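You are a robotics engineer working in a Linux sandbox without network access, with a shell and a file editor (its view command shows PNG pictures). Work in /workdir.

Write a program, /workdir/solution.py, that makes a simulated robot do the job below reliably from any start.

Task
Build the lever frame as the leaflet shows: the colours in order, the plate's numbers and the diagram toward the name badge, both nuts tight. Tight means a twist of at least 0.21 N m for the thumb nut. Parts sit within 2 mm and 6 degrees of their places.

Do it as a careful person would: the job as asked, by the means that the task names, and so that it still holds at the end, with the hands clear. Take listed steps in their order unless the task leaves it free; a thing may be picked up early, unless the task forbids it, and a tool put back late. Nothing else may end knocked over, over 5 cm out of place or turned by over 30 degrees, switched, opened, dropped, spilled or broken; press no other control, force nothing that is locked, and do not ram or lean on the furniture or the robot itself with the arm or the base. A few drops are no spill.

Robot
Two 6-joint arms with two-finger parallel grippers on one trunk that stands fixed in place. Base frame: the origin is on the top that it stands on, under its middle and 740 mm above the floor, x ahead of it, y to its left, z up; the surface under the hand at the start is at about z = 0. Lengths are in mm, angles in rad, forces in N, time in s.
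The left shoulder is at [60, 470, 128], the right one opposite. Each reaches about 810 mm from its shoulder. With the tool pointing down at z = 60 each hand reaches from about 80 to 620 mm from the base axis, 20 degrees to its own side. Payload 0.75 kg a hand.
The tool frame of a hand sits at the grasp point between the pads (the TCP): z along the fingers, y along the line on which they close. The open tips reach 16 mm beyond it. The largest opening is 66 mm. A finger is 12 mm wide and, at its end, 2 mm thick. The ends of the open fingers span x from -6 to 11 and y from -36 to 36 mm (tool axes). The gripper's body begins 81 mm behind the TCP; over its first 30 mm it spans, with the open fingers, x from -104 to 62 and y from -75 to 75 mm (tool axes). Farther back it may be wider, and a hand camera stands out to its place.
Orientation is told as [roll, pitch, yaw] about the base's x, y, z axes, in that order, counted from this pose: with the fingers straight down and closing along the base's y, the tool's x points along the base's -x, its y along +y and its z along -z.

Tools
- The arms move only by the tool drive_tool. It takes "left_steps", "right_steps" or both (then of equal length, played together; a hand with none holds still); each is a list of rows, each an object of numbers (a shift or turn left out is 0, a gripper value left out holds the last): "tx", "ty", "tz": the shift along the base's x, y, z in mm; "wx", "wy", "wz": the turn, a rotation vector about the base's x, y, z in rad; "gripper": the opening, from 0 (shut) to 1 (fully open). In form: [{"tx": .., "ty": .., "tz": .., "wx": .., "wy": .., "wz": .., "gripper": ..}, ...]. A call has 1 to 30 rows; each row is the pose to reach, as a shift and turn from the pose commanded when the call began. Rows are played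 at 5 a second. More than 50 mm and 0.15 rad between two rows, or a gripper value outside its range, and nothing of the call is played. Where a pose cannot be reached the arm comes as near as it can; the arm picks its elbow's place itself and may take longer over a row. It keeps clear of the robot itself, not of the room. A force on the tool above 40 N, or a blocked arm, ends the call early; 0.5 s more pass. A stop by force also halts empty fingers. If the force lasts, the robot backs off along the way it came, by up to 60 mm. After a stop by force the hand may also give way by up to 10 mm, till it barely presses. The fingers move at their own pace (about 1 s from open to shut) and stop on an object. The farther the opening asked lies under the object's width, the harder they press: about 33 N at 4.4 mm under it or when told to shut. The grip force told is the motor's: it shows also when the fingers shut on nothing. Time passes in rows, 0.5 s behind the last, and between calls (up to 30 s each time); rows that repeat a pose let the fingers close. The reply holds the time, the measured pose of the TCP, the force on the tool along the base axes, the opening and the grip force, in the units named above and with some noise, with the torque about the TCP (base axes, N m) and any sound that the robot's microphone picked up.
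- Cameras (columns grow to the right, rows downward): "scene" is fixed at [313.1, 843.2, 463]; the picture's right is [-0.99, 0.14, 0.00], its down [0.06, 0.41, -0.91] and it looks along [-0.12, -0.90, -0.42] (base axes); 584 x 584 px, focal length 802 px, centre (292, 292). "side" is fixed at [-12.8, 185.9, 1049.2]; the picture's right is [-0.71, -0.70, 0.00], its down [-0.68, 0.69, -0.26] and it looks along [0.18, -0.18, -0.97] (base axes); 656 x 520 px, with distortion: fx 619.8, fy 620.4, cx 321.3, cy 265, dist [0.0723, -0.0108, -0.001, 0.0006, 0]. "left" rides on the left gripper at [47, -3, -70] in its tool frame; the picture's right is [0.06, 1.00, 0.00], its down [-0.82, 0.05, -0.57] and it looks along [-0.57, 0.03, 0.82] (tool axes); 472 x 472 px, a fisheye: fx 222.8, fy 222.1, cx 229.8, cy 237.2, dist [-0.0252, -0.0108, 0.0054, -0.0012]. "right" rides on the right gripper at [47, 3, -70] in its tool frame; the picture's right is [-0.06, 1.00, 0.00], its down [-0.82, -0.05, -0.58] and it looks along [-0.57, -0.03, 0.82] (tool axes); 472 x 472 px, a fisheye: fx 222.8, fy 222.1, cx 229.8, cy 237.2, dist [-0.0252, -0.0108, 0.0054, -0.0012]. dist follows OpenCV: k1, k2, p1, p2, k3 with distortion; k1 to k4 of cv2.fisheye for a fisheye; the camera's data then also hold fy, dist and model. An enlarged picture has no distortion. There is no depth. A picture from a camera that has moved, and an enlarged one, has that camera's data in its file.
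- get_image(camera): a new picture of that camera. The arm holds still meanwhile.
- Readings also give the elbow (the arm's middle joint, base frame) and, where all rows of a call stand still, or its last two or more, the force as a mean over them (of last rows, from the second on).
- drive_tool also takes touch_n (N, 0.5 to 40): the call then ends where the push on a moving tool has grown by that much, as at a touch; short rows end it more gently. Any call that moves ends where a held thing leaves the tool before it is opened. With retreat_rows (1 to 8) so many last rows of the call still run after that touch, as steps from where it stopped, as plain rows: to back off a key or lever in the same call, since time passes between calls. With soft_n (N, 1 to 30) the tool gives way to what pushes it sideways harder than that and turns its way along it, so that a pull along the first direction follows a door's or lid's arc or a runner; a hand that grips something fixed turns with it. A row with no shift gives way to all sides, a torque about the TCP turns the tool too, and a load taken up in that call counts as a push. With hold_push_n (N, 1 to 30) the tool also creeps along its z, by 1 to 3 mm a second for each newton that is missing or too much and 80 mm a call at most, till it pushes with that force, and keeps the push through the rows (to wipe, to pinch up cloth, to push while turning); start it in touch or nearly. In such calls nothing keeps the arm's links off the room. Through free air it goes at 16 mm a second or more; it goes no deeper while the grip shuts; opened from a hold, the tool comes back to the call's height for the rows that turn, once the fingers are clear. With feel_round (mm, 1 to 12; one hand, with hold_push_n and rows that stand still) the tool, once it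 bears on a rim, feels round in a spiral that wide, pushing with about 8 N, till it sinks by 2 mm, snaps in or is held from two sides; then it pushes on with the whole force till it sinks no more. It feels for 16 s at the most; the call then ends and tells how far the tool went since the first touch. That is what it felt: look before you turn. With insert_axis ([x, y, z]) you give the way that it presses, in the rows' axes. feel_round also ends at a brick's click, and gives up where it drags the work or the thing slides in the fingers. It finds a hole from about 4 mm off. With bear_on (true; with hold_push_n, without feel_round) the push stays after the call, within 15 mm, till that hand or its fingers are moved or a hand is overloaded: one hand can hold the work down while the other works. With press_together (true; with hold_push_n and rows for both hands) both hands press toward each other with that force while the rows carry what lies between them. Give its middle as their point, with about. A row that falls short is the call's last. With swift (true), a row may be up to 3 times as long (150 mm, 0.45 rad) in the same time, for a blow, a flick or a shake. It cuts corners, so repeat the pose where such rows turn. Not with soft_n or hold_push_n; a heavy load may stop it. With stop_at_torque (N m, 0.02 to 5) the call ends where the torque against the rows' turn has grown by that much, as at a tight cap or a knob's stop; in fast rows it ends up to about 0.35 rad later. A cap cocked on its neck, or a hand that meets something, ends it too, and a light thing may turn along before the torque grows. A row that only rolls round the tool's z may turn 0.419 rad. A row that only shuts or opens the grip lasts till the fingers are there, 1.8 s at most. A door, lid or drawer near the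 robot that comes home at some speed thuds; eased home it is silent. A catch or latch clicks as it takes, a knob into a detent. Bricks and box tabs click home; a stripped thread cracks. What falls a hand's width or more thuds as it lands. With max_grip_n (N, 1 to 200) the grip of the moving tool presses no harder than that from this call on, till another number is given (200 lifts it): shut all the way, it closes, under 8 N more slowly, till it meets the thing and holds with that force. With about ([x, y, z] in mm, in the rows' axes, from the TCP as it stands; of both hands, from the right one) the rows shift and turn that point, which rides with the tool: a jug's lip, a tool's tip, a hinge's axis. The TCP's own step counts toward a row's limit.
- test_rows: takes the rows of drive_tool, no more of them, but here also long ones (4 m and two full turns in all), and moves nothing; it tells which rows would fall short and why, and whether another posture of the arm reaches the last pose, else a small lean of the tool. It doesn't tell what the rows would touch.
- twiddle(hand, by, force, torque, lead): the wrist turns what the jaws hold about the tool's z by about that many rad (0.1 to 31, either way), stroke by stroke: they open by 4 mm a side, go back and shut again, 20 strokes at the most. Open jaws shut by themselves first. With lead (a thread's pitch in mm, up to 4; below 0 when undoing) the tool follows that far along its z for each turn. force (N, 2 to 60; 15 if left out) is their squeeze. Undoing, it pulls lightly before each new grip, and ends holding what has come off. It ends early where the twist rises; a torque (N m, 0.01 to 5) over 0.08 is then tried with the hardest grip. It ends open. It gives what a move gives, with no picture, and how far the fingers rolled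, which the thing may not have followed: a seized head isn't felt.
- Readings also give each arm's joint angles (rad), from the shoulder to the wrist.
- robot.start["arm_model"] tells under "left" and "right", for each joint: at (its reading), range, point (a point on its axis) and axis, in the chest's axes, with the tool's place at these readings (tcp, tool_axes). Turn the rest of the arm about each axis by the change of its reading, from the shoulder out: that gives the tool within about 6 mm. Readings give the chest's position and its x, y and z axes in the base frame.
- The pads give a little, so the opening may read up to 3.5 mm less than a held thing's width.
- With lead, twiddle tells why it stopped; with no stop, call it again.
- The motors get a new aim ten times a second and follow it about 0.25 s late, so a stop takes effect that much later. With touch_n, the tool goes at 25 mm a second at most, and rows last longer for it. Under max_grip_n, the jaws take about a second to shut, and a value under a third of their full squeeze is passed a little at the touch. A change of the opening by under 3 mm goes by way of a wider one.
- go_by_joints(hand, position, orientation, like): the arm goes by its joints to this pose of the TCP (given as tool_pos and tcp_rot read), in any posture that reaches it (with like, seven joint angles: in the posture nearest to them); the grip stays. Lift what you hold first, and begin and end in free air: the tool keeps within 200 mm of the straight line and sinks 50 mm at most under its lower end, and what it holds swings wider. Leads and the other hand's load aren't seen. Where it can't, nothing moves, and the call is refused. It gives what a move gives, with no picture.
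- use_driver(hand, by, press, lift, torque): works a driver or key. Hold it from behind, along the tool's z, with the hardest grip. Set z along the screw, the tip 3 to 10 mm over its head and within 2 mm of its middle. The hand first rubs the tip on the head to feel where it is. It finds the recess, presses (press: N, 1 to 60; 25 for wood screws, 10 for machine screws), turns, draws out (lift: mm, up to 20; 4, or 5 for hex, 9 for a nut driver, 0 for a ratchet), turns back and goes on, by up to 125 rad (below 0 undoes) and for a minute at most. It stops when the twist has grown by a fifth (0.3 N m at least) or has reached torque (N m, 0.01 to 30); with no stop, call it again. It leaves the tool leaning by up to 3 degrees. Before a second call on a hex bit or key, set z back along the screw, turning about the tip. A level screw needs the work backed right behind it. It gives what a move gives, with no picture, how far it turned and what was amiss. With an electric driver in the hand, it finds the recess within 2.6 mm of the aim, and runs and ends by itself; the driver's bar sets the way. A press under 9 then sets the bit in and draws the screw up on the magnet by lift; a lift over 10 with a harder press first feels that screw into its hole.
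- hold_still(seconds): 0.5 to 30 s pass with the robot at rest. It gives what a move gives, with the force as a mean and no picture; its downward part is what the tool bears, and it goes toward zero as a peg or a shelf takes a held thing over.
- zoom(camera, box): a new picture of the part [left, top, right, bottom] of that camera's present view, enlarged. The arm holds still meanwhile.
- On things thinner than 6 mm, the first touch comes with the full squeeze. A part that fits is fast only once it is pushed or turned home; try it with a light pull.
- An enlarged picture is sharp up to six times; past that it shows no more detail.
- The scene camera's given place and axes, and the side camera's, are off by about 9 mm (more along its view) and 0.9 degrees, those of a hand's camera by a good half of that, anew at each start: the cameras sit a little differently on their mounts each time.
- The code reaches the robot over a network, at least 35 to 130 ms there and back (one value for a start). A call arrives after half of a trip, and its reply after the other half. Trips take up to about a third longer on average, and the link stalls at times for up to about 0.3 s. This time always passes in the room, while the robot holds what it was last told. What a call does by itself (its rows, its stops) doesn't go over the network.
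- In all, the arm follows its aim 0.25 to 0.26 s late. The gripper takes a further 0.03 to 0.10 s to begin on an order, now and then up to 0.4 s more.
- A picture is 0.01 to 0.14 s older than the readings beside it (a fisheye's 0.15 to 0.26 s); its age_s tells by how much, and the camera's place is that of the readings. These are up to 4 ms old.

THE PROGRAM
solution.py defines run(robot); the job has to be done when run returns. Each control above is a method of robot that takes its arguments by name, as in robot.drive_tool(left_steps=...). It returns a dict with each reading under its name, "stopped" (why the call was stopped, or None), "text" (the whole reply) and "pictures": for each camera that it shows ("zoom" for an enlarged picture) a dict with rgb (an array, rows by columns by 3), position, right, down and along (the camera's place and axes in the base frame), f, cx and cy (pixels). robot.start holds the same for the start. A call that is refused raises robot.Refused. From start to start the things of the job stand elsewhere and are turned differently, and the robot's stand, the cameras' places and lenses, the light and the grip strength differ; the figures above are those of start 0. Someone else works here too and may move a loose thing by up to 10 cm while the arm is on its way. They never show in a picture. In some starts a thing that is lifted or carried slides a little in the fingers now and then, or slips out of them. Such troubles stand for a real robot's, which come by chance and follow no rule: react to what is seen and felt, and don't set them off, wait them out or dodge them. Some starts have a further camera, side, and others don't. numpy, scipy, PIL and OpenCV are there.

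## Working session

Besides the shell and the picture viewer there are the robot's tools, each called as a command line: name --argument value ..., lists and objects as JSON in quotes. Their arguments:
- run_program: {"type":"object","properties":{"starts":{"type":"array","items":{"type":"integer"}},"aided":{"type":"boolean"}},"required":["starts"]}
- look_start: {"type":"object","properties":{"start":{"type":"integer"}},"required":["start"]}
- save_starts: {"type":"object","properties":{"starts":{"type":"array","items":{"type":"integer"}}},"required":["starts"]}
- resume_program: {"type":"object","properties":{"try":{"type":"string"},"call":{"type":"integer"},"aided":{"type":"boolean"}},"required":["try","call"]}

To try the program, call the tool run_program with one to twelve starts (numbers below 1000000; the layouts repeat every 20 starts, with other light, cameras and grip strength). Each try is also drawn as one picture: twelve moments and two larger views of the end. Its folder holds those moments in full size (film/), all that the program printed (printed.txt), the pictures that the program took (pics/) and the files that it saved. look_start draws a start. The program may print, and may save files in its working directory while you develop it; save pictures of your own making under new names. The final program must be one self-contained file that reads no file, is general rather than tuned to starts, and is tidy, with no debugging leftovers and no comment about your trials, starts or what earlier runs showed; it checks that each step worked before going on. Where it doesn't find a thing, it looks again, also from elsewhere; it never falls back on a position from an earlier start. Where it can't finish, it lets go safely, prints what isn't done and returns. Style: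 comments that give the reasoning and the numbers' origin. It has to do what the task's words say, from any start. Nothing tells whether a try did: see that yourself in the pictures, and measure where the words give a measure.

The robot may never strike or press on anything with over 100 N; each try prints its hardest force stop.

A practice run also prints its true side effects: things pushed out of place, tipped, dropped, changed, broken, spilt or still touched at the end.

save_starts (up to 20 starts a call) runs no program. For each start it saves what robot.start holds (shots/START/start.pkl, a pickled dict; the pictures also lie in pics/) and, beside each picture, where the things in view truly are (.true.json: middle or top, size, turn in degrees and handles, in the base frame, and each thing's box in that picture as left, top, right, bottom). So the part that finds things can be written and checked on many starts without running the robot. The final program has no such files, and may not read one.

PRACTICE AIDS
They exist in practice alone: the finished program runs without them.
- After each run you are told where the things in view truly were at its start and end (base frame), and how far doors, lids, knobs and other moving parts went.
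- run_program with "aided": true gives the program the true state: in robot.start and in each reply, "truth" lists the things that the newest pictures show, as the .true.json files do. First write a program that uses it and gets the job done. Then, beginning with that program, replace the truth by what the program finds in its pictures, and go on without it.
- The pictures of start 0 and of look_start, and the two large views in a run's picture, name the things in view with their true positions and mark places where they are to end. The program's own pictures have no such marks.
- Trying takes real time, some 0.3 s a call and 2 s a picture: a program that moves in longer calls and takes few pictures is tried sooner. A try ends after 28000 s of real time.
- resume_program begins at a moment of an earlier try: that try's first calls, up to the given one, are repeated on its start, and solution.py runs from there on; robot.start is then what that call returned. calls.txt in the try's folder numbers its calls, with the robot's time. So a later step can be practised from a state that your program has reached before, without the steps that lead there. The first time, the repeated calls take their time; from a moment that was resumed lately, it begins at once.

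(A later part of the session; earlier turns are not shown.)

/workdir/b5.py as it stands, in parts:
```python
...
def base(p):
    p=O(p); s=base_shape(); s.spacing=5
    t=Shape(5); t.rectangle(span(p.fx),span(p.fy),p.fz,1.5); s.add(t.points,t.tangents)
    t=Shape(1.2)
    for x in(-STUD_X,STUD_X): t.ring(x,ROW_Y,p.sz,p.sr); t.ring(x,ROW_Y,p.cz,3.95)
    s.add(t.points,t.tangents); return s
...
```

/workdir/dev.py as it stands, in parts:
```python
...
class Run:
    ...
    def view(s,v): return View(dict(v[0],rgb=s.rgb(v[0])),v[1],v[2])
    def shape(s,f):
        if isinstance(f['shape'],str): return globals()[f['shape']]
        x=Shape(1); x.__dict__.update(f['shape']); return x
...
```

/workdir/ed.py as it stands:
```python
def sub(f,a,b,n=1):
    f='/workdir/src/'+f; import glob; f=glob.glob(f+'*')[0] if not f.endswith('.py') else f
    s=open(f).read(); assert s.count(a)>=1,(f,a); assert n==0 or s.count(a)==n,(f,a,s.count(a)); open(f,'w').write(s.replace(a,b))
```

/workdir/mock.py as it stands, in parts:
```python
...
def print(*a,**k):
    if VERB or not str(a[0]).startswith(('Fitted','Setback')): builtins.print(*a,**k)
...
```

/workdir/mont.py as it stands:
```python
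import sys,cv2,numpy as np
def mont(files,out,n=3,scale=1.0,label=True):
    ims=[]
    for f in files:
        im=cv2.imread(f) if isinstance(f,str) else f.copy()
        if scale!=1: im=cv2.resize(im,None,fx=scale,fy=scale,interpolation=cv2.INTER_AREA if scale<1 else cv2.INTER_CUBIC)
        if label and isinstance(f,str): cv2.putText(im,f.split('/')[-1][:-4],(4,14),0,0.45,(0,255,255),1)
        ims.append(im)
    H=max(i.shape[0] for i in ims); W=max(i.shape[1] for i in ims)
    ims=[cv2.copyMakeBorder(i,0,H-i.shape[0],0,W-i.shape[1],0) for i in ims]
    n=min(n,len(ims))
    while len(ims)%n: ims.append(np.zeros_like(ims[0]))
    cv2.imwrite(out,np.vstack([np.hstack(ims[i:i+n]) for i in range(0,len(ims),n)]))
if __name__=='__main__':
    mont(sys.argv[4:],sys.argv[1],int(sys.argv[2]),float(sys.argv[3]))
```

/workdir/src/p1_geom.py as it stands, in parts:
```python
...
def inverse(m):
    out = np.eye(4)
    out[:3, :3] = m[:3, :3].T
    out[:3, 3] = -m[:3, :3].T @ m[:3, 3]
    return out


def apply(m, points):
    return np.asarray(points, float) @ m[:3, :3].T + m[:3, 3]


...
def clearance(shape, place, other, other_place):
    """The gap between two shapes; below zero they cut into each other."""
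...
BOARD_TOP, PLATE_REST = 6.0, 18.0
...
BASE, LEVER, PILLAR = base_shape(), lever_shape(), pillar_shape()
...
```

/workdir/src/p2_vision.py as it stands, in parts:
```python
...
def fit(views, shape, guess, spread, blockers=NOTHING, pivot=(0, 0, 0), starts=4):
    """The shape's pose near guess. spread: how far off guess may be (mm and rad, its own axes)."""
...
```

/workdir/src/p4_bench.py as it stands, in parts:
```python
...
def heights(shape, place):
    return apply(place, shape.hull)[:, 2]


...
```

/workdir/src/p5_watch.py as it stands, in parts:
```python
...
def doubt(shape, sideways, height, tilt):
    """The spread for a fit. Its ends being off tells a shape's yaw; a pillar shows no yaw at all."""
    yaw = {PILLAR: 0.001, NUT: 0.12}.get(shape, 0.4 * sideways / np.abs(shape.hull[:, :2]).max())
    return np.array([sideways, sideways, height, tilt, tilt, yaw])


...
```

```bash
cd /workdir && cat > e.py <<'EOF'
from ed import sub
sub('p5','''    @property
    def frame(self):
        return FRAME, self.base.pose

''','')
sub('p5','''        if heights(shape, place).min() > PLATE_REST + 8 and clearance(shape, place, *self.frame) > 10:
            return False
''','''        on_base = np.abs(apply(inverse(self.base.pose) @ place, shape.hull))[:, :2] < BASE.hull.max(0)[:2]
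        if heights(shape, place).min() > PLATE_REST + 8 and not on_base.all(1).any():
            return False
''')
EOF
python3 e.py; cat > ta.py <<'EOF'
from dev import *
for name in ('030_start34','030_start40','030_start31','030_start46','030_start44'):
    r=Run(name); seen=set(); k=0
    groups={}
    for f in r.fits:
        if len(f['views'])>=3: groups.setdefault(f['n'],[]).append(f)
    for n,fs in list(groups.items()):
        sh=r.shape(fs[0]); best=max(fs,key=lambda f:f['count']*(2-1/max(f['support'],.01)))
        c=apply(best['pose'],(sh.hull.min(0)+sh.hull.max(0))/2)
        T=[t['centre'] for kk,tr in r.truth if n-8<=kk<=n+2 for t in tr if {'LEVER':'signal'}.get(fs[0]['shape'],fs[0]['shape'].lower()) in t['name']]
        d=np.linalg.norm(np.array(T)-c,axis=1).min() if T else 99
        if d>9:
            k+=1
            if k>5: continue
        vs=[r.view(v) for v in best['views']]; out=[]
        for f in fs:
            ps=[fit([v],sh,f['pose'],doubt(sh,0.6,0.6,0.004),f['blockers'],f['pivot'],1) for v in vs]
            out.append(f"{f['support']:.2f}>{sum(p.count for p in ps)/max(1,sum(p.shown for p in ps)):.2f}/{sum(p.score for p in ps):.0f}")
        print(name[-2:],n,fs[0]['shape'],'TRUE ' if d<9 else 'false',round(d),out)
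EOF
python3 ta.py
```

```text
34 241 PILLAR false 114 ['0.38>0.52/12', '0.32>0.38/-64', '0.29>0.35/-74', '0.22>0.26/-127']
34 249 PILLAR TRUE  3 ['0.36>0.42/-40', '0.55>0.74/125', '0.63>0.78/149', '0.62>0.78/149']
34 270 PILLAR false 90 ['0.26>0.31/-109', '0.38>0.45/-25', '0.19>0.24/-142', '0.21>0.24/-142']
34 283 PILLAR false 103 ['0.29>0.31/-111', '0.30>0.37/-73', '0.23>0.34/-92', '0.21>0.26/-129']
34 291 PILLAR false 93 ['0.35>0.38/-63', '0.37>0.49/-3', '0.27>0.35/-87', '0.28>0.35/-85']
34 306 PILLAR false 94 ['0.38>0.51/7', '0.37>0.50/0', '0.29>0.41/-47', '0.37>0.49/-5']
34 596 PILLAR TRUE  3 ['0.52>0.77/131', '0.53>0.79/139', '0.53>0.80/156', '0.53>0.80/151']
34 634 PILLAR TRUE  2 ['0.60>0.81/180', '0.60>0.81/182', '0.61>0.81/182', '0.60>0.81/181']
40 189 LEVER TRUE  4 ['0.61>0.73/389', '0.45>0.52/40', '0.63>0.74/404', '0.46>0.52/39']
40 330 PLATE TRUE  2 ['0.81>0.89/773', '0.75>0.80/592', '0.81>0.90/774', '0.75>0.80/593']
40 420 NUT TRUE  4 ['0.55>0.66/150', '0.50>0.69/137', '0.56>0.73/210', '0.56>0.73/164']
31 138 LEVER TRUE  2 ['0.82>0.85/557', '0.61>0.64/219', '0.82>0.85/555', '0.62>0.64/222']
31 151 LEVER TRUE  2 ['0.80>0.84/538', '0.60>0.62/196', '0.80>0.84/538', '0.60>0.62/194']
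31 187 LEVER TRUE  0 ['0.71>0.78/465', '0.56>0.60/154', '0.70>0.78/460', '0.56>0.59/153']
46 251 PILLAR TRUE  7 ['0.53>0.71/119', '0.53>0.72/123', '0.54>0.71/121', '0.52>0.70/117']
46 259 PILLAR TRUE  8 ['0.54>0.63/76', '0.56>0.67/96', '0.56>0.67/95', '0.55>0.63/78']
44 684 DIAGRAM TRUE  2 ['0.66>0.69/223', '0.80>0.82/226', '0.80>0.82/225', '0.81>0.82/374']
```

```bash
cd /workdir; ls; wc -l src/*.py
```

```text
b1.py
b2.py
b3.py
b4.py
b5.py
base_fit.pkl
build.py
bundle.py
dev.py
e.py
ed.py
fitbase.py
fitbase2.py
fitfing.py
fitkin.py
fitlever.py
lev2.pkl
lev2.py
lg.sh
lib0.py
mock.py
mocks.sh
mont.py
obs0.5.pkl
obs0.pkl
pics
poses_v.pkl
runs
shots
solution.py
src
src_old1
src_old2
src_old3
src_old4
src_old5
start0
starts.txt
t1.py
t10.py
t11.py
t12.py
t13.py
t14.py
t15.py
t2.py
t20.py
t21.py
t22.py
t23.py
t24.py
t3.py
t30.py
t31.py
t32.py
t33.py
t34.py
t35.py
t36.py
t4.py
t5.py
t6.py
t7.py
t8.py
t9.py
t_paint.py
ta.py
v
vis0.py
     2 src/dev_a.py
     2 src/dev_b.py
    16 src/dev_c.py
    29 src/dev_close.py
    37 src/dev_lever.py
    14 src/dev_settle.py
    11 src/dev_small.py
    18 src/dev_survey.py
   113 src/hooks.py
   369 src/p1_geom.py
   232 src/p2_vision.py
   305 src/p3_arm.py
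   138 src/p4_bench.py
   378 src/p5_watch.py
   236 src/p6_handle.py
   286 src/p7_steps.py
  2186 total
```

```bash
cd /workdir; cat src/p1_geom.py src/p2_vision.py
```

```text
import functools
import itertools

import cv2
import numpy as np
from scipy.linalg import eigvalsh
from scipy.optimize import least_squares
from scipy.sparse.csgraph import dijkstra

# ----------------------------------------------------------------------------------------------
# Poses (4 x 4 matrices, mm)
# ----------------------------------------------------------------------------------------------


def unit(v):
    return v / np.linalg.norm(v, axis=-1, keepdims=True)


def pose(shift=(0, 0, 0), turn=(0, 0, 0)):
    """A turn (rotation vector) followed by a shift."""
    m = np.eye(4)
    m[:3, :3] = cv2.Rodrigues(np.array(turn, float))[0]
    m[:3, 3] = shift
    return m


def standing(x, y, z, yaw=0.0):
    return pose((x, y, z), (0, 0, yaw))


def inverse(m):
    out = np.eye(4)
    out[:3, :3] = m[:3, :3].T
    out[:3, 3] = -m[:3, :3].T @ m[:3, 3]
    return out


def apply(m, points):
    return np.asarray(points, float) @ m[:3, :3].T + m[:3, 3]


def turn_of(m):
    r = m[:3, :3]
    axis = np.array([r[2, 1] - r[1, 2], r[0, 2] - r[2, 0], r[1, 0] - r[0, 1]]) / 2
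    sine, cosine = np.linalg.norm(axis), (np.trace(r) - 1) / 2
    if cosine < -0.99:
        return cv2.Rodrigues(np.ascontiguousarray(r))[0].ravel()
    return axis * np.arctan2(sine, cosine) / sine if sine > 1e-12 else axis


def difference(a, b):
    """The shift and the turn, in outer axes, that lead from pose b to pose a."""
    return np.r_[a[:3, 3] - b[:3, 3], turn_of(a @ inverse(b))]


def moved(m, step):
    """The inverse of difference: pose m shifted, and turned about its own origin."""
    out = pose(turn=step[3:]) @ m
    out[:3, 3] = m[:3, 3] + step[:3]
    return out


def raised(m, height):
    return pose((0, 0, height)) @ m


def yaw_of(m):
    return np.arctan2(m[1, 0], m[0, 0])


def tilt_of(m):
    return np.arccos(np.clip(m[2, 2], -1, 1))


def wrap(angle, period=2 * np.pi):
    return (angle + period / 2) % period - period / 2


def from_axes(x, y, z, origin):
    u, _, v = np.linalg.svd(np.array([x, y, z], float).T)
    m = pose(origin)
    m[:3, :3] = u @ v
    return m


# ----------------------------------------------------------------------------------------------
# Shapes: the edges that a camera sees of a thing, and the solids that hide what lies behind it
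# ----------------------------------------------------------------------------------------------

class Shape:
    def __init__(self, spacing):
        self.spacing = spacing                 # mm between two samples on an edge
        self.points = np.zeros((0, 3))
        self.tangents = np.zeros((0, 3))
        self.tubes = []                        # round bodies, whose outline depends on the view
        self.solids = np.zeros((0, 6, 4))      # six planes each; inside, n . p + d < 0
        self.hull = np.zeros((0, 3))           # points on the solids' edges, to measure clearance

    def add(self, points, tangents):
        self.points = np.vstack([self.points, points])
        self.tangents = np.vstack([self.tangents, tangents])

    def edge(self, a, b, sparse=1):
        a, b = np.array(a, float), np.array(b, float)
        length = np.linalg.norm(b - a)
        n = max(1, round(length / self.spacing / sparse))
        end = min(0.2, 1.0 / length)           # corners are blurred, so samples keep off them
        t = end + (1 - 2 * end) * (np.arange(n) + 0.5) / n
        self.add(a + t[:, None] * (b - a), np.tile((b - a) / length, (n, 1)))

    def rectangle(self, x, y, z, sparse=1):
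        for i in (0, 1):
            self.edge((x[0], y[i], z), (x[1], y[i], z), sparse)
            self.edge((x[i], y[0], z), (x[i], y[1], z), sparse)

    def front(self, x, y, z):
        """An upright rectangle that faces along y."""
        self.posts(x, [y], z)
        for height in z:
            self.edge((x[0], y, height), (x[1], y, height))

    def posts(self, x, y, z):
        for a in x:
            for b in y:
                self.edge((a, b, z[0]), (a, b, z[1]))

    def solid(self, x, y, z, x_top=None, y_top=None):
        """A box, or a tapering one if its far end spans x_top and y_top."""
        planes = [(0, 0, -1, z[0]), (0, 0, 1, -z[1])]
        for axis, low, high in ((0, x, x_top or x), (1, y, y_top or y)):
            for i, sign in ((0, -1), (1, 1)):
                slope = (high[i] - low[i]) / (z[1] - z[0])
                plane = np.array([0, 0, -slope, slope * z[0] - low[i]])
                plane[axis] = 1
                planes.append(sign * plane / np.hypot(1, slope))
        self.solids = np.concatenate([self.solids, [planes]])
        ends = ((x, y, z[0]), (x_top or x, y_top or y, z[1]))
        ends = np.array([[(u[i], v[j], w) for i, j in ((0, 0), (0, 1), (1, 1), (1, 0))] for u, v, w in ends])
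        for a, b in zip(np.vstack([*ends, ends[0]]), np.vstack([*np.roll(ends, 1, 1), ends[1]])):
            self.hull = np.vstack([self.hull, np.linspace(a, b, 2 + int(np.linalg.norm(b - a) / 15))])
        self.hull = np.unique(self.hull.round(3), axis=0)

    def box(self, x, y, z, foot=True, sparse=1):
        self.rectangle(x, y, z[1], sparse)
        self.posts(x, y, z)
        if foot:
            self.rectangle(x, y, z[0], sparse)
        self.solid(x, y, z)

    def ring(self, x, y, z, radius):
        n = max(12, round(2 * np.pi * radius / self.spacing))
        a = np.arange(n) * 2 * np.pi / n
        out = np.c_[np.cos(a), np.sin(a), 0 * a]
        self.add([x, y, z] + radius * out, np.c_[-out[:, 1], out[:, 0], 0 * a])

    def round_solid(self, x, y, z, radius):
        """Squares with their corners on the circle stand in for a cylinder."""
        for a in np.arange(4) * np.pi / 8:
            square = Shape(1)
            side = (-0.707 * radius, 0.707 * radius)
            square.solid(side, side, z)
            self.solids = np.concatenate([self.solids, square.solids_at(standing(x, y, 0, a))])
            self.hull = np.vstack([self.hull, apply(standing(x, y, 0, a), square.hull)])

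    def tube(self, x, y, z, radius, radius_top=None):
        self.tubes.append((x, y, z, (radius, radius_top or radius)))

    def solids_at(self, place):
        return self.solids @ inverse(place)

    def samples(self, eye):
        """Points on the edges and the edges' directions, for an eye at this place."""
        points, tangents = [self.points], [self.tangents]
        for x, y, z, radii in self.tubes:
            # The outline lies where planes through the eye touch; seen end-on, a tube has none.
            taper = (radii[1] - radii[0]) / (z[1] - z[0])
            cosine = (radii[0] + taper * (eye[2] - z[0])) / max(np.hypot(eye[0] - x, eye[1] - y), 1e-6)
            aside = np.arccos(cosine) if abs(cosine) < 0.77 else np.nan
            n = max(2, round((z[1] - z[0]) / self.spacing))
            for a in np.arctan2(eye[1] - y, eye[0] - x) + np.array([-aside, aside]):
                low, high = np.c_[x + np.cos(a) * np.array(radii), y + np.sin(a) * np.array(radii), z]
                points.append(low + (np.arange(n)[:, None] + 0.5) / n * (high - low))
                tangents.append(np.tile(unit(high - low), (n, 1)))
        return np.vstack(points), np.vstack(tangents)


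def hidden(eye, points, solids):
    """Which points lie behind a solid. Solids shrink by 0.15 mm so as not to hide their own edges."""
    if not len(solids):
        return np.zeros(len(points), bool)
    start = (solids[..., :3] @ eye + solids[..., 3] + 0.15)[..., None]
    rate = solids[..., :3] @ (points - eye).T
    t = -start / np.where(np.abs(rate) < 1e-9, 1e-9, rate)
    enters = np.where(rate < 0, t, 0).max(1)
    leaves = np.where(rate >= 0, t, 1).min(1)
    return (enters < leaves).any(0)


def clearance(shape, place, other, other_place):
    """The gap between two shapes; below zero they cut into each other."""
    between = inverse(other_place) @ place
    gaps = []
    for points, body in ((apply(between, shape.hull), other), (apply(inverse(between), other.hull), shape)):
        # Only the points nearest to the box round the body can matter.
        out = np.maximum(body.hull.min(0) - points, points - body.hull.max(0)).max(1)
        near = points[out < 30]
        if not len(near):
            gaps.append(out.min())
        else:
            beyond = body.solids[..., :3] @ near.T + body.solids[..., 3:]
            gaps.append((np.linalg.norm(beyond.clip(0), axis=1) + beyond.max(1).clip(max=0)).min())
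    return min(gaps)


def span(half, middle=0.0):
    return (middle - half, middle + half)


# The kit, measured in enlarged pictures. Every part has its origin under its middle, x along the
# row of levers (from number 1 to number 6), y away from the name badge and z up.
SLAB_TOP, GRID_TOP, GROOVE_TOP, STUD_TOP = 18.0, 30.0, 32.0, 72.0
ROW_Y, GROOVE_Y, STUD_X = -18.0, 44.0, 122.0
SOCKET_X = [30.0 * (i - 2.5) for i in range(6)]
BLOCK_TOP, STEM_TOP, LEVER_TOP = 34.4, 92.5, 121.0
PILLAR_TOP, PLATE_TOP, NUT_TOP, DIAGRAM_TOP = 34.5, 5.0, 14.0, 108.0
BOARD_TOP, PLATE_REST = 6.0, 18.0


def base_shape():
    s = Shape(5)
    # The slab's edges are rounded, which takes 0.5 mm off its outline.
    s.box(span(144.4), span(59.5), (0, SLAB_TOP - 0.4), foot=False, sparse=2)
    s.rectangle(span(144.9), span(60), 0.3, sparse=2)
    x, y, inner, z = span(94), span(28, ROW_Y), span(22.3, ROW_Y), (SLAB_TOP - 1, GRID_TOP)
    s.rectangle(x, y, GRID_TOP)
    s.rectangle(x, y, SLAB_TOP, sparse=2)
    s.solid(x, (y[0], inner[0]), z)
    s.solid(x, (inner[1], y[1]), z)
    bars = [x[0]]
    for middle in SOCKET_X:
        s.rectangle(span(9.33, middle), inner, GRID_TOP)
        bars += span(9.33, middle)
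    for bar in zip(bars[::2], bars[1::2] + [x[1]]):
        s.solid(bar, y, z)
    x, y, z = span(87.9), span(12, GROOVE_Y), (SLAB_TOP - 1, GROOVE_TOP)
    inner_x, inner_y = span(80.4), span(6.4, GROOVE_Y)
    s.rectangle(x, y, GROOVE_TOP, sparse=1.5)
    s.rectangle(inner_x, inner_y, GROOVE_TOP)
    s.solid(x, (y[0], inner_y[0]), z)
    s.solid(x, (inner_y[1], y[1]), z)
    s.solid((x[0], inner_x[0]), y, z)
    s.solid((inner_x[1], x[1]), y, z)
    for x in (-STUD_X, STUD_X):
        s.tube(x, ROW_Y, (SLAB_TOP + 6, STUD_TOP - 2), 3.95)
        s.ring(x, ROW_Y, STUD_TOP - 0.1, 2.96)
        s.round_solid(x, ROW_Y, (SLAB_TOP, STUD_TOP - 1.5), 3.95)
    return s


def lever_shape():
    """Block, stem and round handle; a brass tag on the front and the catch behind tell its way round."""
    s = Shape(2)
    s.box(span(8.9), span(21.85), (0.5, BLOCK_TOP))
    for x, low, high, z in ((2.98, (-8.3, 4.15), (-6.7, 2.3), (BLOCK_TOP, STEM_TOP)),
                            (2.04, (3.2, 5.1), (6.5, 8.4), (84, 111.6))):
        for side, i in itertools.product(span(x), (0, 1)):
            s.edge((side, low[i], z[0]), (side, high[i], z[1]), sparse=1.7)
        s.rectangle(span(x), high, z[1])
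        s.solid(span(x), low, z, y_top=high)
    s.front(span(2.9), -7.8, (70.1, 84.6))
    s.tube(0, -2.07, (95, 116), 2.63, 3.5)
    s.ring(0, -2.07, LEVER_TOP - 0.2, 2.1)
    s.solid(span(2.3), span(2.3, -2.07), (STEM_TOP, LEVER_TOP - 0.2))
    return s


def pillar_shape():
    s = Shape(1.5)
    s.ring(0, 0, PILLAR_TOP - 0.3, 8.9)
    s.ring(0, 0, PILLAR_TOP - 0.3, 4.65)
    s.ring(0, 0, 0.3, 8.95)
    s.tube(0, 0, (2, PILLAR_TOP - 2), 8.95)
    s.round_solid(0, 0, (0.3, PILLAR_TOP - 0.3), 8.9)
    return s


def plate_shape():
    s = Shape(4)
    s.box(span(135.85), span(24.8), (0, PLATE_TOP), sparse=2)
    for x in SOCKET_X:
        s.rectangle(span(5.15, x), span(11.95), PLATE_TOP)
    for x in (-STUD_X, STUD_X):
        s.ring(x, 0, PLATE_TOP, 4.75)
    s.rectangle(span(95), (-24, -14), PLATE_TOP + 0.5, sparse=2)        # the strip of numbers
    return s


def nut_shape():
    """Twelve flats, 29 mm across, two of them facing along y; under them is a narrow collar."""
    s = Shape(2)
    for a in (np.arange(12) + 0.5) * np.pi / 6:
        for z in (4.5, NUT_TOP - 0.3):
            s.edge(*[(15 * np.cos(b), 15 * np.sin(b), z) for b in (a, a + np.pi / 6)])
    for z, radius in ((NUT_TOP - 0.3, 4.35), (0.3, 4.35), (0.3, 7.9)):
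        s.ring(0, 0, z, radius)
    for z, radius in (((4.5, NUT_TOP - 0.3), 14.6), ((0.3, 4.5), 7.9)):
        s.tube(0, 0, z, radius)
        s.round_solid(0, 0, z, radius)
    return s


def diagram_shape():
    """A thin panel on a thicker foot, with a light card on its face."""
    s = Shape(5)
    s.box(span(79.2), span(2.45), (16, DIAGRAM_TOP), foot=False)
    s.box(span(79.9), span(5.9), (0, 16), sparse=2)
    s.front(span(75), -2.5, (18.6, 104))
    return s


def leaflet_shape():
    """In the robot's axes: it leans back behind the work, and is only ever in the way."""
    s = Shape(5)
    s.solid((390, 600), (-180, 280), (0, 266), x_top=(582, 600))
    return s


def trunk_shape():
    """The robot's column and its arms' feet. It keeps its hands off them, but not what they hold."""
    s = Shape(5)
    s.solid(span(50), span(50), (0, 400))
    for y in (-470, 470):
        s.solid(span(95, 60), span(95, y), (0, 72))
        s.solid(span(50, 60), span(50, y), (72, 180))
    return s


def fingers_shape(gap):
    """In tool axes. The tips are 10 mm wide, lie 3.7 mm toward the camera and meet first."""
    s = Shape(1.2)
    for sign in (-1, 1):
        def y(out):
            return sign * (gap / 2 + out)
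        s.edge((8.8, y(0), 16), (-1.4, y(0), 16))
        s.edge((8.8, y(1.2), 16), (15.5, y(11.5), -14), sparse=1.3)
        s.edge((-1.4, y(0), 16), (-15.7, y(3.9), -24), sparse=1.8)
        # The solids are a little larger than the fingers, whose blurred rim misleads as well.
        s.solid((-22, 21), sorted((y(4), y(22))), (-34, 17), (-2, 9.4), sorted((y(-0.6), y(1.8))))
        s.solid((-32, 27), sorted((y(4), y(34))), (-90, -30))
    s.solid((-42, 28), span(80), (-120, -80))
    return s


@functools.cache
def hand_shape(gap):
    """The whole hand, as the fixed cameras show it: fingers, rail, fisheye and a second camera."""
    s = fingers_shape(gap)
    s.solid((30, 66), span(14), (-92, -62))
    s.solid((-108, -30), span(27), (-140, -93))
    s.solid(span(35), span(35), (-200, -120))
    return s


BASE, LEVER, PILLAR = base_shape(), lever_shape(), pillar_shape()
PLATE, NUT, DIAGRAM = plate_shape(), nut_shape(), diagram_shape()
LEAFLET, TRUNK = leaflet_shape(), trunk_shape()
ROUND_SHAPES = (PILLAR, NUT)
NOTHING = np.zeros((0, 6, 4))


# ----------------------------------------------------------------------------------------------
# Seeing: a shape is laid over a picture and moved till its edges lie on the picture's edges
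# ----------------------------------------------------------------------------------------------

DIRECTIONS = 8          # edges are sorted by their direction, in steps of 22.5 degrees
FAINTEST_EDGE = 5.0     # grey levels per pixel; the cameras' grain stays under it once smoothed


def lens_pixels(lens, points):
    """Column and row of points given in camera axes."""
    centre = np.array([lens["cx"], lens["cy"]])
    if lens.get("model") != "fisheye":
        return points[..., :2] / np.maximum(points[..., 2:], 1e-3) * lens["f"] + centre
    out = np.linalg.norm(points[..., :2], axis=-1, keepdims=True)
    angle = np.arctan2(out, points[..., 2:])
    bent = angle * (1 + sum(k * angle ** (2 * i + 2) for i, k in enumerate(lens["dist"])))
    return points[..., :2] * bent / np.maximum(out, 1e-9) * [lens["f"], lens["fy"]] + centre


class View:
    """One picture, the camera's pose, and the solids (the fingers) that are in its way."""

    def __init__(self, picture, camera, blockers=NOTHING):
        self.lens, self.camera, self.blockers = picture, camera, blockers
        self.image = cv2.GaussianBlur(picture["rgb"].astype(np.float32), (0, 0), 0.7)
        self.size = np.array(self.image.shape[1::-1])
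        self.distances = None

    def white(self):
        """The colour of the picture's lighter part, which is mostly table."""
        light = self.image.sum(2)
        low, high = np.percentile(light, (70, 92))
        return np.median(self.image[(light > low) & (light < high)], 0)

    def pixels(self, points):
        return lens_pixels(self.lens, apply(inverse(self.camera), points))

    def shows(self, points, pixels):
        inside = ((pixels > 4) & (pixels < self.size - 5)).all(-1)
        if self.lens.get("model") == "fisheye":
            inside &= np.linalg.norm(pixels - self.size / 2, axis=-1) < self.size[0] / 2 - 10
        return inside & ((points - self.camera[:3, 3]) @ self.camera[:3, 2] > 5)

    def colours(self, pixels):
        where = pixels.astype(np.float32).reshape(-1, *pixels.shape[-2:])
        found = cv2.remap(self.image, where, None, cv2.INTER_CUBIC, borderMode=cv2.BORDER_REPLICATE)
        return found.reshape(*pixels.shape[:-1], 3)

    def edge_distance(self, pixels, normals):
        """How far each pixel lies from the nearest edge that runs the same way."""
        if self.distances is None:
            gx = cv2.Sobel(self.image, cv2.CV_32F, 1, 0)
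            gy = cv2.Sobel(self.image, cv2.CV_32F, 0, 1)
            channel = (gx ** 2 + gy ** 2).argmax(2)[..., None]
            gx, gy = (np.take_along_axis(g, channel, 2)[..., 0] for g in (gx, gy))
            edges = cv2.Canny(gx.astype(np.int16), gy.astype(np.int16), 5 * FAINTEST_EDGE,
                              8 * FAINTEST_EDGE, L2gradient=True) > 0
            angle, step = np.arctan2(gy, gx), np.pi / DIRECTIONS
            self.distances = np.array([cv2.distanceTransform(
                np.uint8(~(edges & (np.abs(wrap(angle - i * step, np.pi)) < 0.9 * step))),
                cv2.DIST_L2, 3) for i in range(DIRECTIONS)])
        sort = np.round(np.arctan2(normals[:, 1], normals[:, 0]) / np.pi * DIRECTIONS).astype(int)
        at = np.clip(pixels + 0.5, 0, self.size - 1).astype(int)
        return self.distances[sort % DIRECTIONS, at[..., 1], at[..., 0]]

    def edge_offsets(self, pixels, normals, reach):
        """For each pixel, the signed way along its normal to the likeliest edge (NaN: none)."""
        way = np.arange(-reach - 1, reach + 1.01, 0.5)
        line = pixels[:, None] + way[:, None] * normals[:, None]
        side = 1.5 * normals[:, None, ::-1] * [1, -1]
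        profile = (self.colours(line - side) + self.colours(line) + self.colours(line + side)) / 3
        slope = np.linalg.norm(profile[:, 2:] - profile[:, :-2], axis=2)
        before, here, after, way = slope[:, :-2], slope[:, 1:-1], slope[:, 2:], way[2:-2]
        peak = (here >= before) & (here > after) & (here > FAINTEST_EDGE)
        worth = np.where(peak, np.sqrt(here) * np.exp(-(way / reach) ** 2), 0)
        best = np.arange(len(pixels)), worth.argmax(1)
        bend = np.minimum(before[best] - 2 * here[best] + after[best], -1e-6)
        offsets = way[best[1]] + 0.25 * (before[best] - after[best]) / bend
        return np.where(worth[best] > 0, offsets, np.nan)


class Outline:
    """The visible edge samples of a shape in one view, and how they move with the shape."""

    def __init__(self, view, shape, place, blockers, pivot=(0, 0, 0), chosen=None):
        points, tangents = shape.samples(apply(inverse(place), view.camera[:3, 3]))
        if chosen is None:
            chosen = np.flatnonzero(np.isfinite(points[:, 0]))
            world = apply(place, points[chosen])
            shown = view.shows(world, view.pixels(world))
            solids = np.concatenate([shape.solids_at(place), blockers, view.blockers])
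            chosen = chosen[shown][~hidden(view.camera[:3, 3], world[shown], solids)]
        self.chosen = chosen = chosen[np.isfinite(points[chosen, 0])]
        points, tangents = points[chosen], tangents[chosen]
        nudged = points + 0.1 * np.vstack([np.zeros(3), np.eye(3)])[:, None]
        pixels = view.pixels(apply(place, nudged))
        self.pixels = pixels[0]
        shift = np.moveaxis(pixels[1:] - pixels[0], 0, 2) / 0.1        # pixels per mm, n x 2 x 3
        self.motion = np.concatenate([shift, np.cross((points - pivot)[:, None], shift)], 2)
        along = np.einsum("nij,nj->ni", shift, tangents)
        length = np.maximum(np.linalg.norm(along, axis=1), 1e-9)
        self.normals = along[:, ::-1] * [1, -1] / length[:, None]
        # An edge seen end-on piles its samples on a few pixels; they count for that much less.
        self.weights = np.minimum(length / np.linalg.norm(shift, axis=(1, 2)) * 1.41, 1) ** 2

    def misfit(self, view, steps, cap, most=120):
        """Mean distance from the picture's edges (0 to 1) after each of these steps."""
        some = slice(None, None, len(self.pixels) // most + 1)
        pixels = self.pixels[some] + np.einsum("nij,kj->kni", self.motion[some], steps, optimize=True)
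        far = np.minimum(view.edge_distance(pixels, self.normals[some]), cap) / cap
        return far @ self.weights[some] / self.weights[some].sum()


class Fit:
    def __init__(self, place, shown=0.0, count=0.0, weakest=0.0, information=None):
        self.pose = place
        self.shown = shown              # how many samples of the outline are in sight
        self.count = count              # how many of them lie on edges of the picture
        self.support = count / max(shown, 1)
        self.score = 2 * count - shown  # hits less misses
        self.weakest = weakest          # that share, among the edges that run the worst way
        self.information = information  # inverse covariance of shift and turn, in the part's axes


def stepped(place, step, pivot):
    """place, shifted along its own axes and turned about its own point pivot."""
    return place @ pose(np.add(pivot, step[:3]), step[3:]) @ pose(np.negative(pivot))


def refine(views, shape, guess, spread, blockers, pivot, step, reaches):
    """Gauss-Newton on the edges' offsets, looking less and less far for each sample's edge."""
    chosen = [None] * len(views)
    for k, reach in enumerate(reaches):
        place = stepped(guess, step, pivot)
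        outlines = [Outline(view, shape, place, blockers, pivot, None if k % 3 == 0 else seen)
                    for view, seen in zip(views, chosen)]
        chosen = [outline.chosen for outline in outlines]
        used = [(v, o) for v, o in zip(views, outlines) if len(o.pixels)]
        if sum(o.weights.sum() for o in outlines) < 8:
            return Fit(guess), step
        offsets = np.concatenate([v.edge_offsets(o.pixels, o.normals, reach) for v, o in used])
        rates = np.vstack([np.einsum("ni,nij->nj", o.normals, o.motion) for _, o in used])
        shares = np.concatenate([o.weights for _, o in used])
        found = np.isfinite(offsets)
        offsets = np.where(found, offsets, 0)
        # Neighbouring samples err alike, so all of them together count as 40, each good to 0.4 px.
        trust = min(1, 40 / shares.sum()) / max(0.4, reach / 5) ** 2
        change = np.zeros(6)
        for _ in range(4):
            left = offsets - rates @ change
            weights = trust * shares * found / (1 + (left / (0.25 * reach)) ** 2)
            information = rates.T * weights @ rates
            change = np.linalg.solve(information + np.diag(spread ** -2),
                                     rates.T @ (weights * offsets) - step / spread ** 2)
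        step = step + change
    hits = shares * found * np.exp(-((offsets - rates @ change) / 1.2) ** 2)
    normals = np.vstack([o.normals for _, o in used])
    weakest = eigvalsh(normals.T * hits @ normals, normals.T * shares @ normals + 1e-6 * np.eye(2))[0]
    return Fit(stepped(guess, step, pivot), shares.sum(), hits.sum(), weakest, information), step


def fit(views, shape, guess, spread, blockers=NOTHING, pivot=(0, 0, 0), starts=4):
    """The shape's pose near guess. spread: how far off guess may be (mm and rad, its own axes)."""
    spread = np.array(spread, float)
    outlines = [(v, Outline(v, shape, guess, blockers, pivot)) for v in views]
    outlines = [(v, o) for v, o in outlines if o.weights.sum() >= 4]
    if not outlines:
        return Fit(guess)
    motion = np.concatenate([o.motion for _, o in outlines])
    apart = np.einsum("nij,nik->jk", motion, motion) / len(motion)    # mean square pixels a step

    def misfit(steps, cap):
        unlikely = 0.004 * ((steps / spread) ** 2).sum(1)
        return np.mean([o.misfit(v, steps, cap) for v, o in outlines], 0) + unlikely

    # Parallel edges make for many false fits: try poses at random, and follow the best few.
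    chance = np.random.default_rng(0)
    steps = np.vstack([np.zeros(6), chance.normal(size=(1500, 6)) * spread * 1.2])
    cap = np.clip(np.sqrt(np.diag(apart) @ spread ** 2) / 2, 3, 8)
    for scale in (0.35, 0.15):
        best = steps[np.argsort(misfit(steps, cap))[:30]]
        steps = np.vstack([best, np.repeat(best, 25, 0) + chance.normal(size=(750, 6)) * spread * scale])
        cap = max(3, cap * 0.7)
    steps, fits = steps[np.argsort(misfit(steps, cap))[:300]], []
    while len(steps) and len(fits) < starts:
        found, step = refine(views, shape, guess, spread, blockers, pivot, steps[0],
                             (5, 4, 3, 2.5, 2, 2))
        fits.append((found.support - 0.002 * ((step / spread) ** 2).sum(), found))
        for tried in (steps[0], step):
            steps = steps[np.einsum("kj,jl,kl->k", steps - tried, apart, steps - tried) > 2.0 ** 2]
    return max(fits, key=lambda pair: pair[0])[1]


def apart(a, b, shape, by=4):
    """Whether a shape at these two poses is more than one sighting of the same thing."""
    if shape in ROUND_SHAPES:                   # their yaw makes no difference
        a, b = (apply(m, [(0, 0, 0), (0, 0, shape.hull[:, 2].max())]) for m in (a, b))
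        return np.abs(a.mean(0) - b.mean(0)).max() > by or abs(unit(a[1] - a[0]) @ unit(b[1] - b[0])) < 0.95
    step = difference(a, b)
    return np.linalg.norm(step[:3]) > by or np.linalg.norm(step[3:]) > by / 27


def search(view, shape, rests, middle, half, yaws, blockers=NOTHING, most=8, possible=None):
    """Likely poses of the shape anywhere in a square of the table, best first.

    rests: its poses on the spot (how it lies, how high) before it is turned by one of yaws."""
    tile = 50.0                                 # over this width a shape's look hardly changes
    scale = np.linalg.norm(view.camera[:3, 3] - [*middle, 0]) / view.lens["f"]      # mm a pixel
    ticks = np.arange(-tile / 2, tile / 2, max(2.0 * scale, 1.2))
    grid = np.array([(x, y, 0) for x in ticks for y in ticks])
    count = int(np.ceil(2 * half / tile))
    found = []
    for index in np.ndindex(count, count):
        spot = middle + (np.array(index) - (count - 1) / 2) * tile
        for yaw in yaws:
            for rest in rests:
                if shape in ROUND_SHAPES and abs(rest[2, 2]) > 0.9 and yaw > yaws[0] + 0.4:
                    continue                    # its look repeats every 30 degrees
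                place = standing(*spot, 0, yaw) @ rest
                outline = Outline(view, shape, place, blockers)
                if outline.weights.sum() < 0.15 * len(shape.points):
                    continue
                misfit = outline.misfit(view, np.c_[grid @ place[:3, :3], 0 * grid], 4, most=90)
                found.append((misfit.min(), pose(grid[misfit.argmin()]) @ place))
    poses = []
    for _, place in sorted(found, key=lambda pair: pair[0]):
        if len(poses) < most and all(apart(place, other, shape, 8) for other in poses):
            if possible is None or possible(place):
                poses.append(place)
    return poses
```

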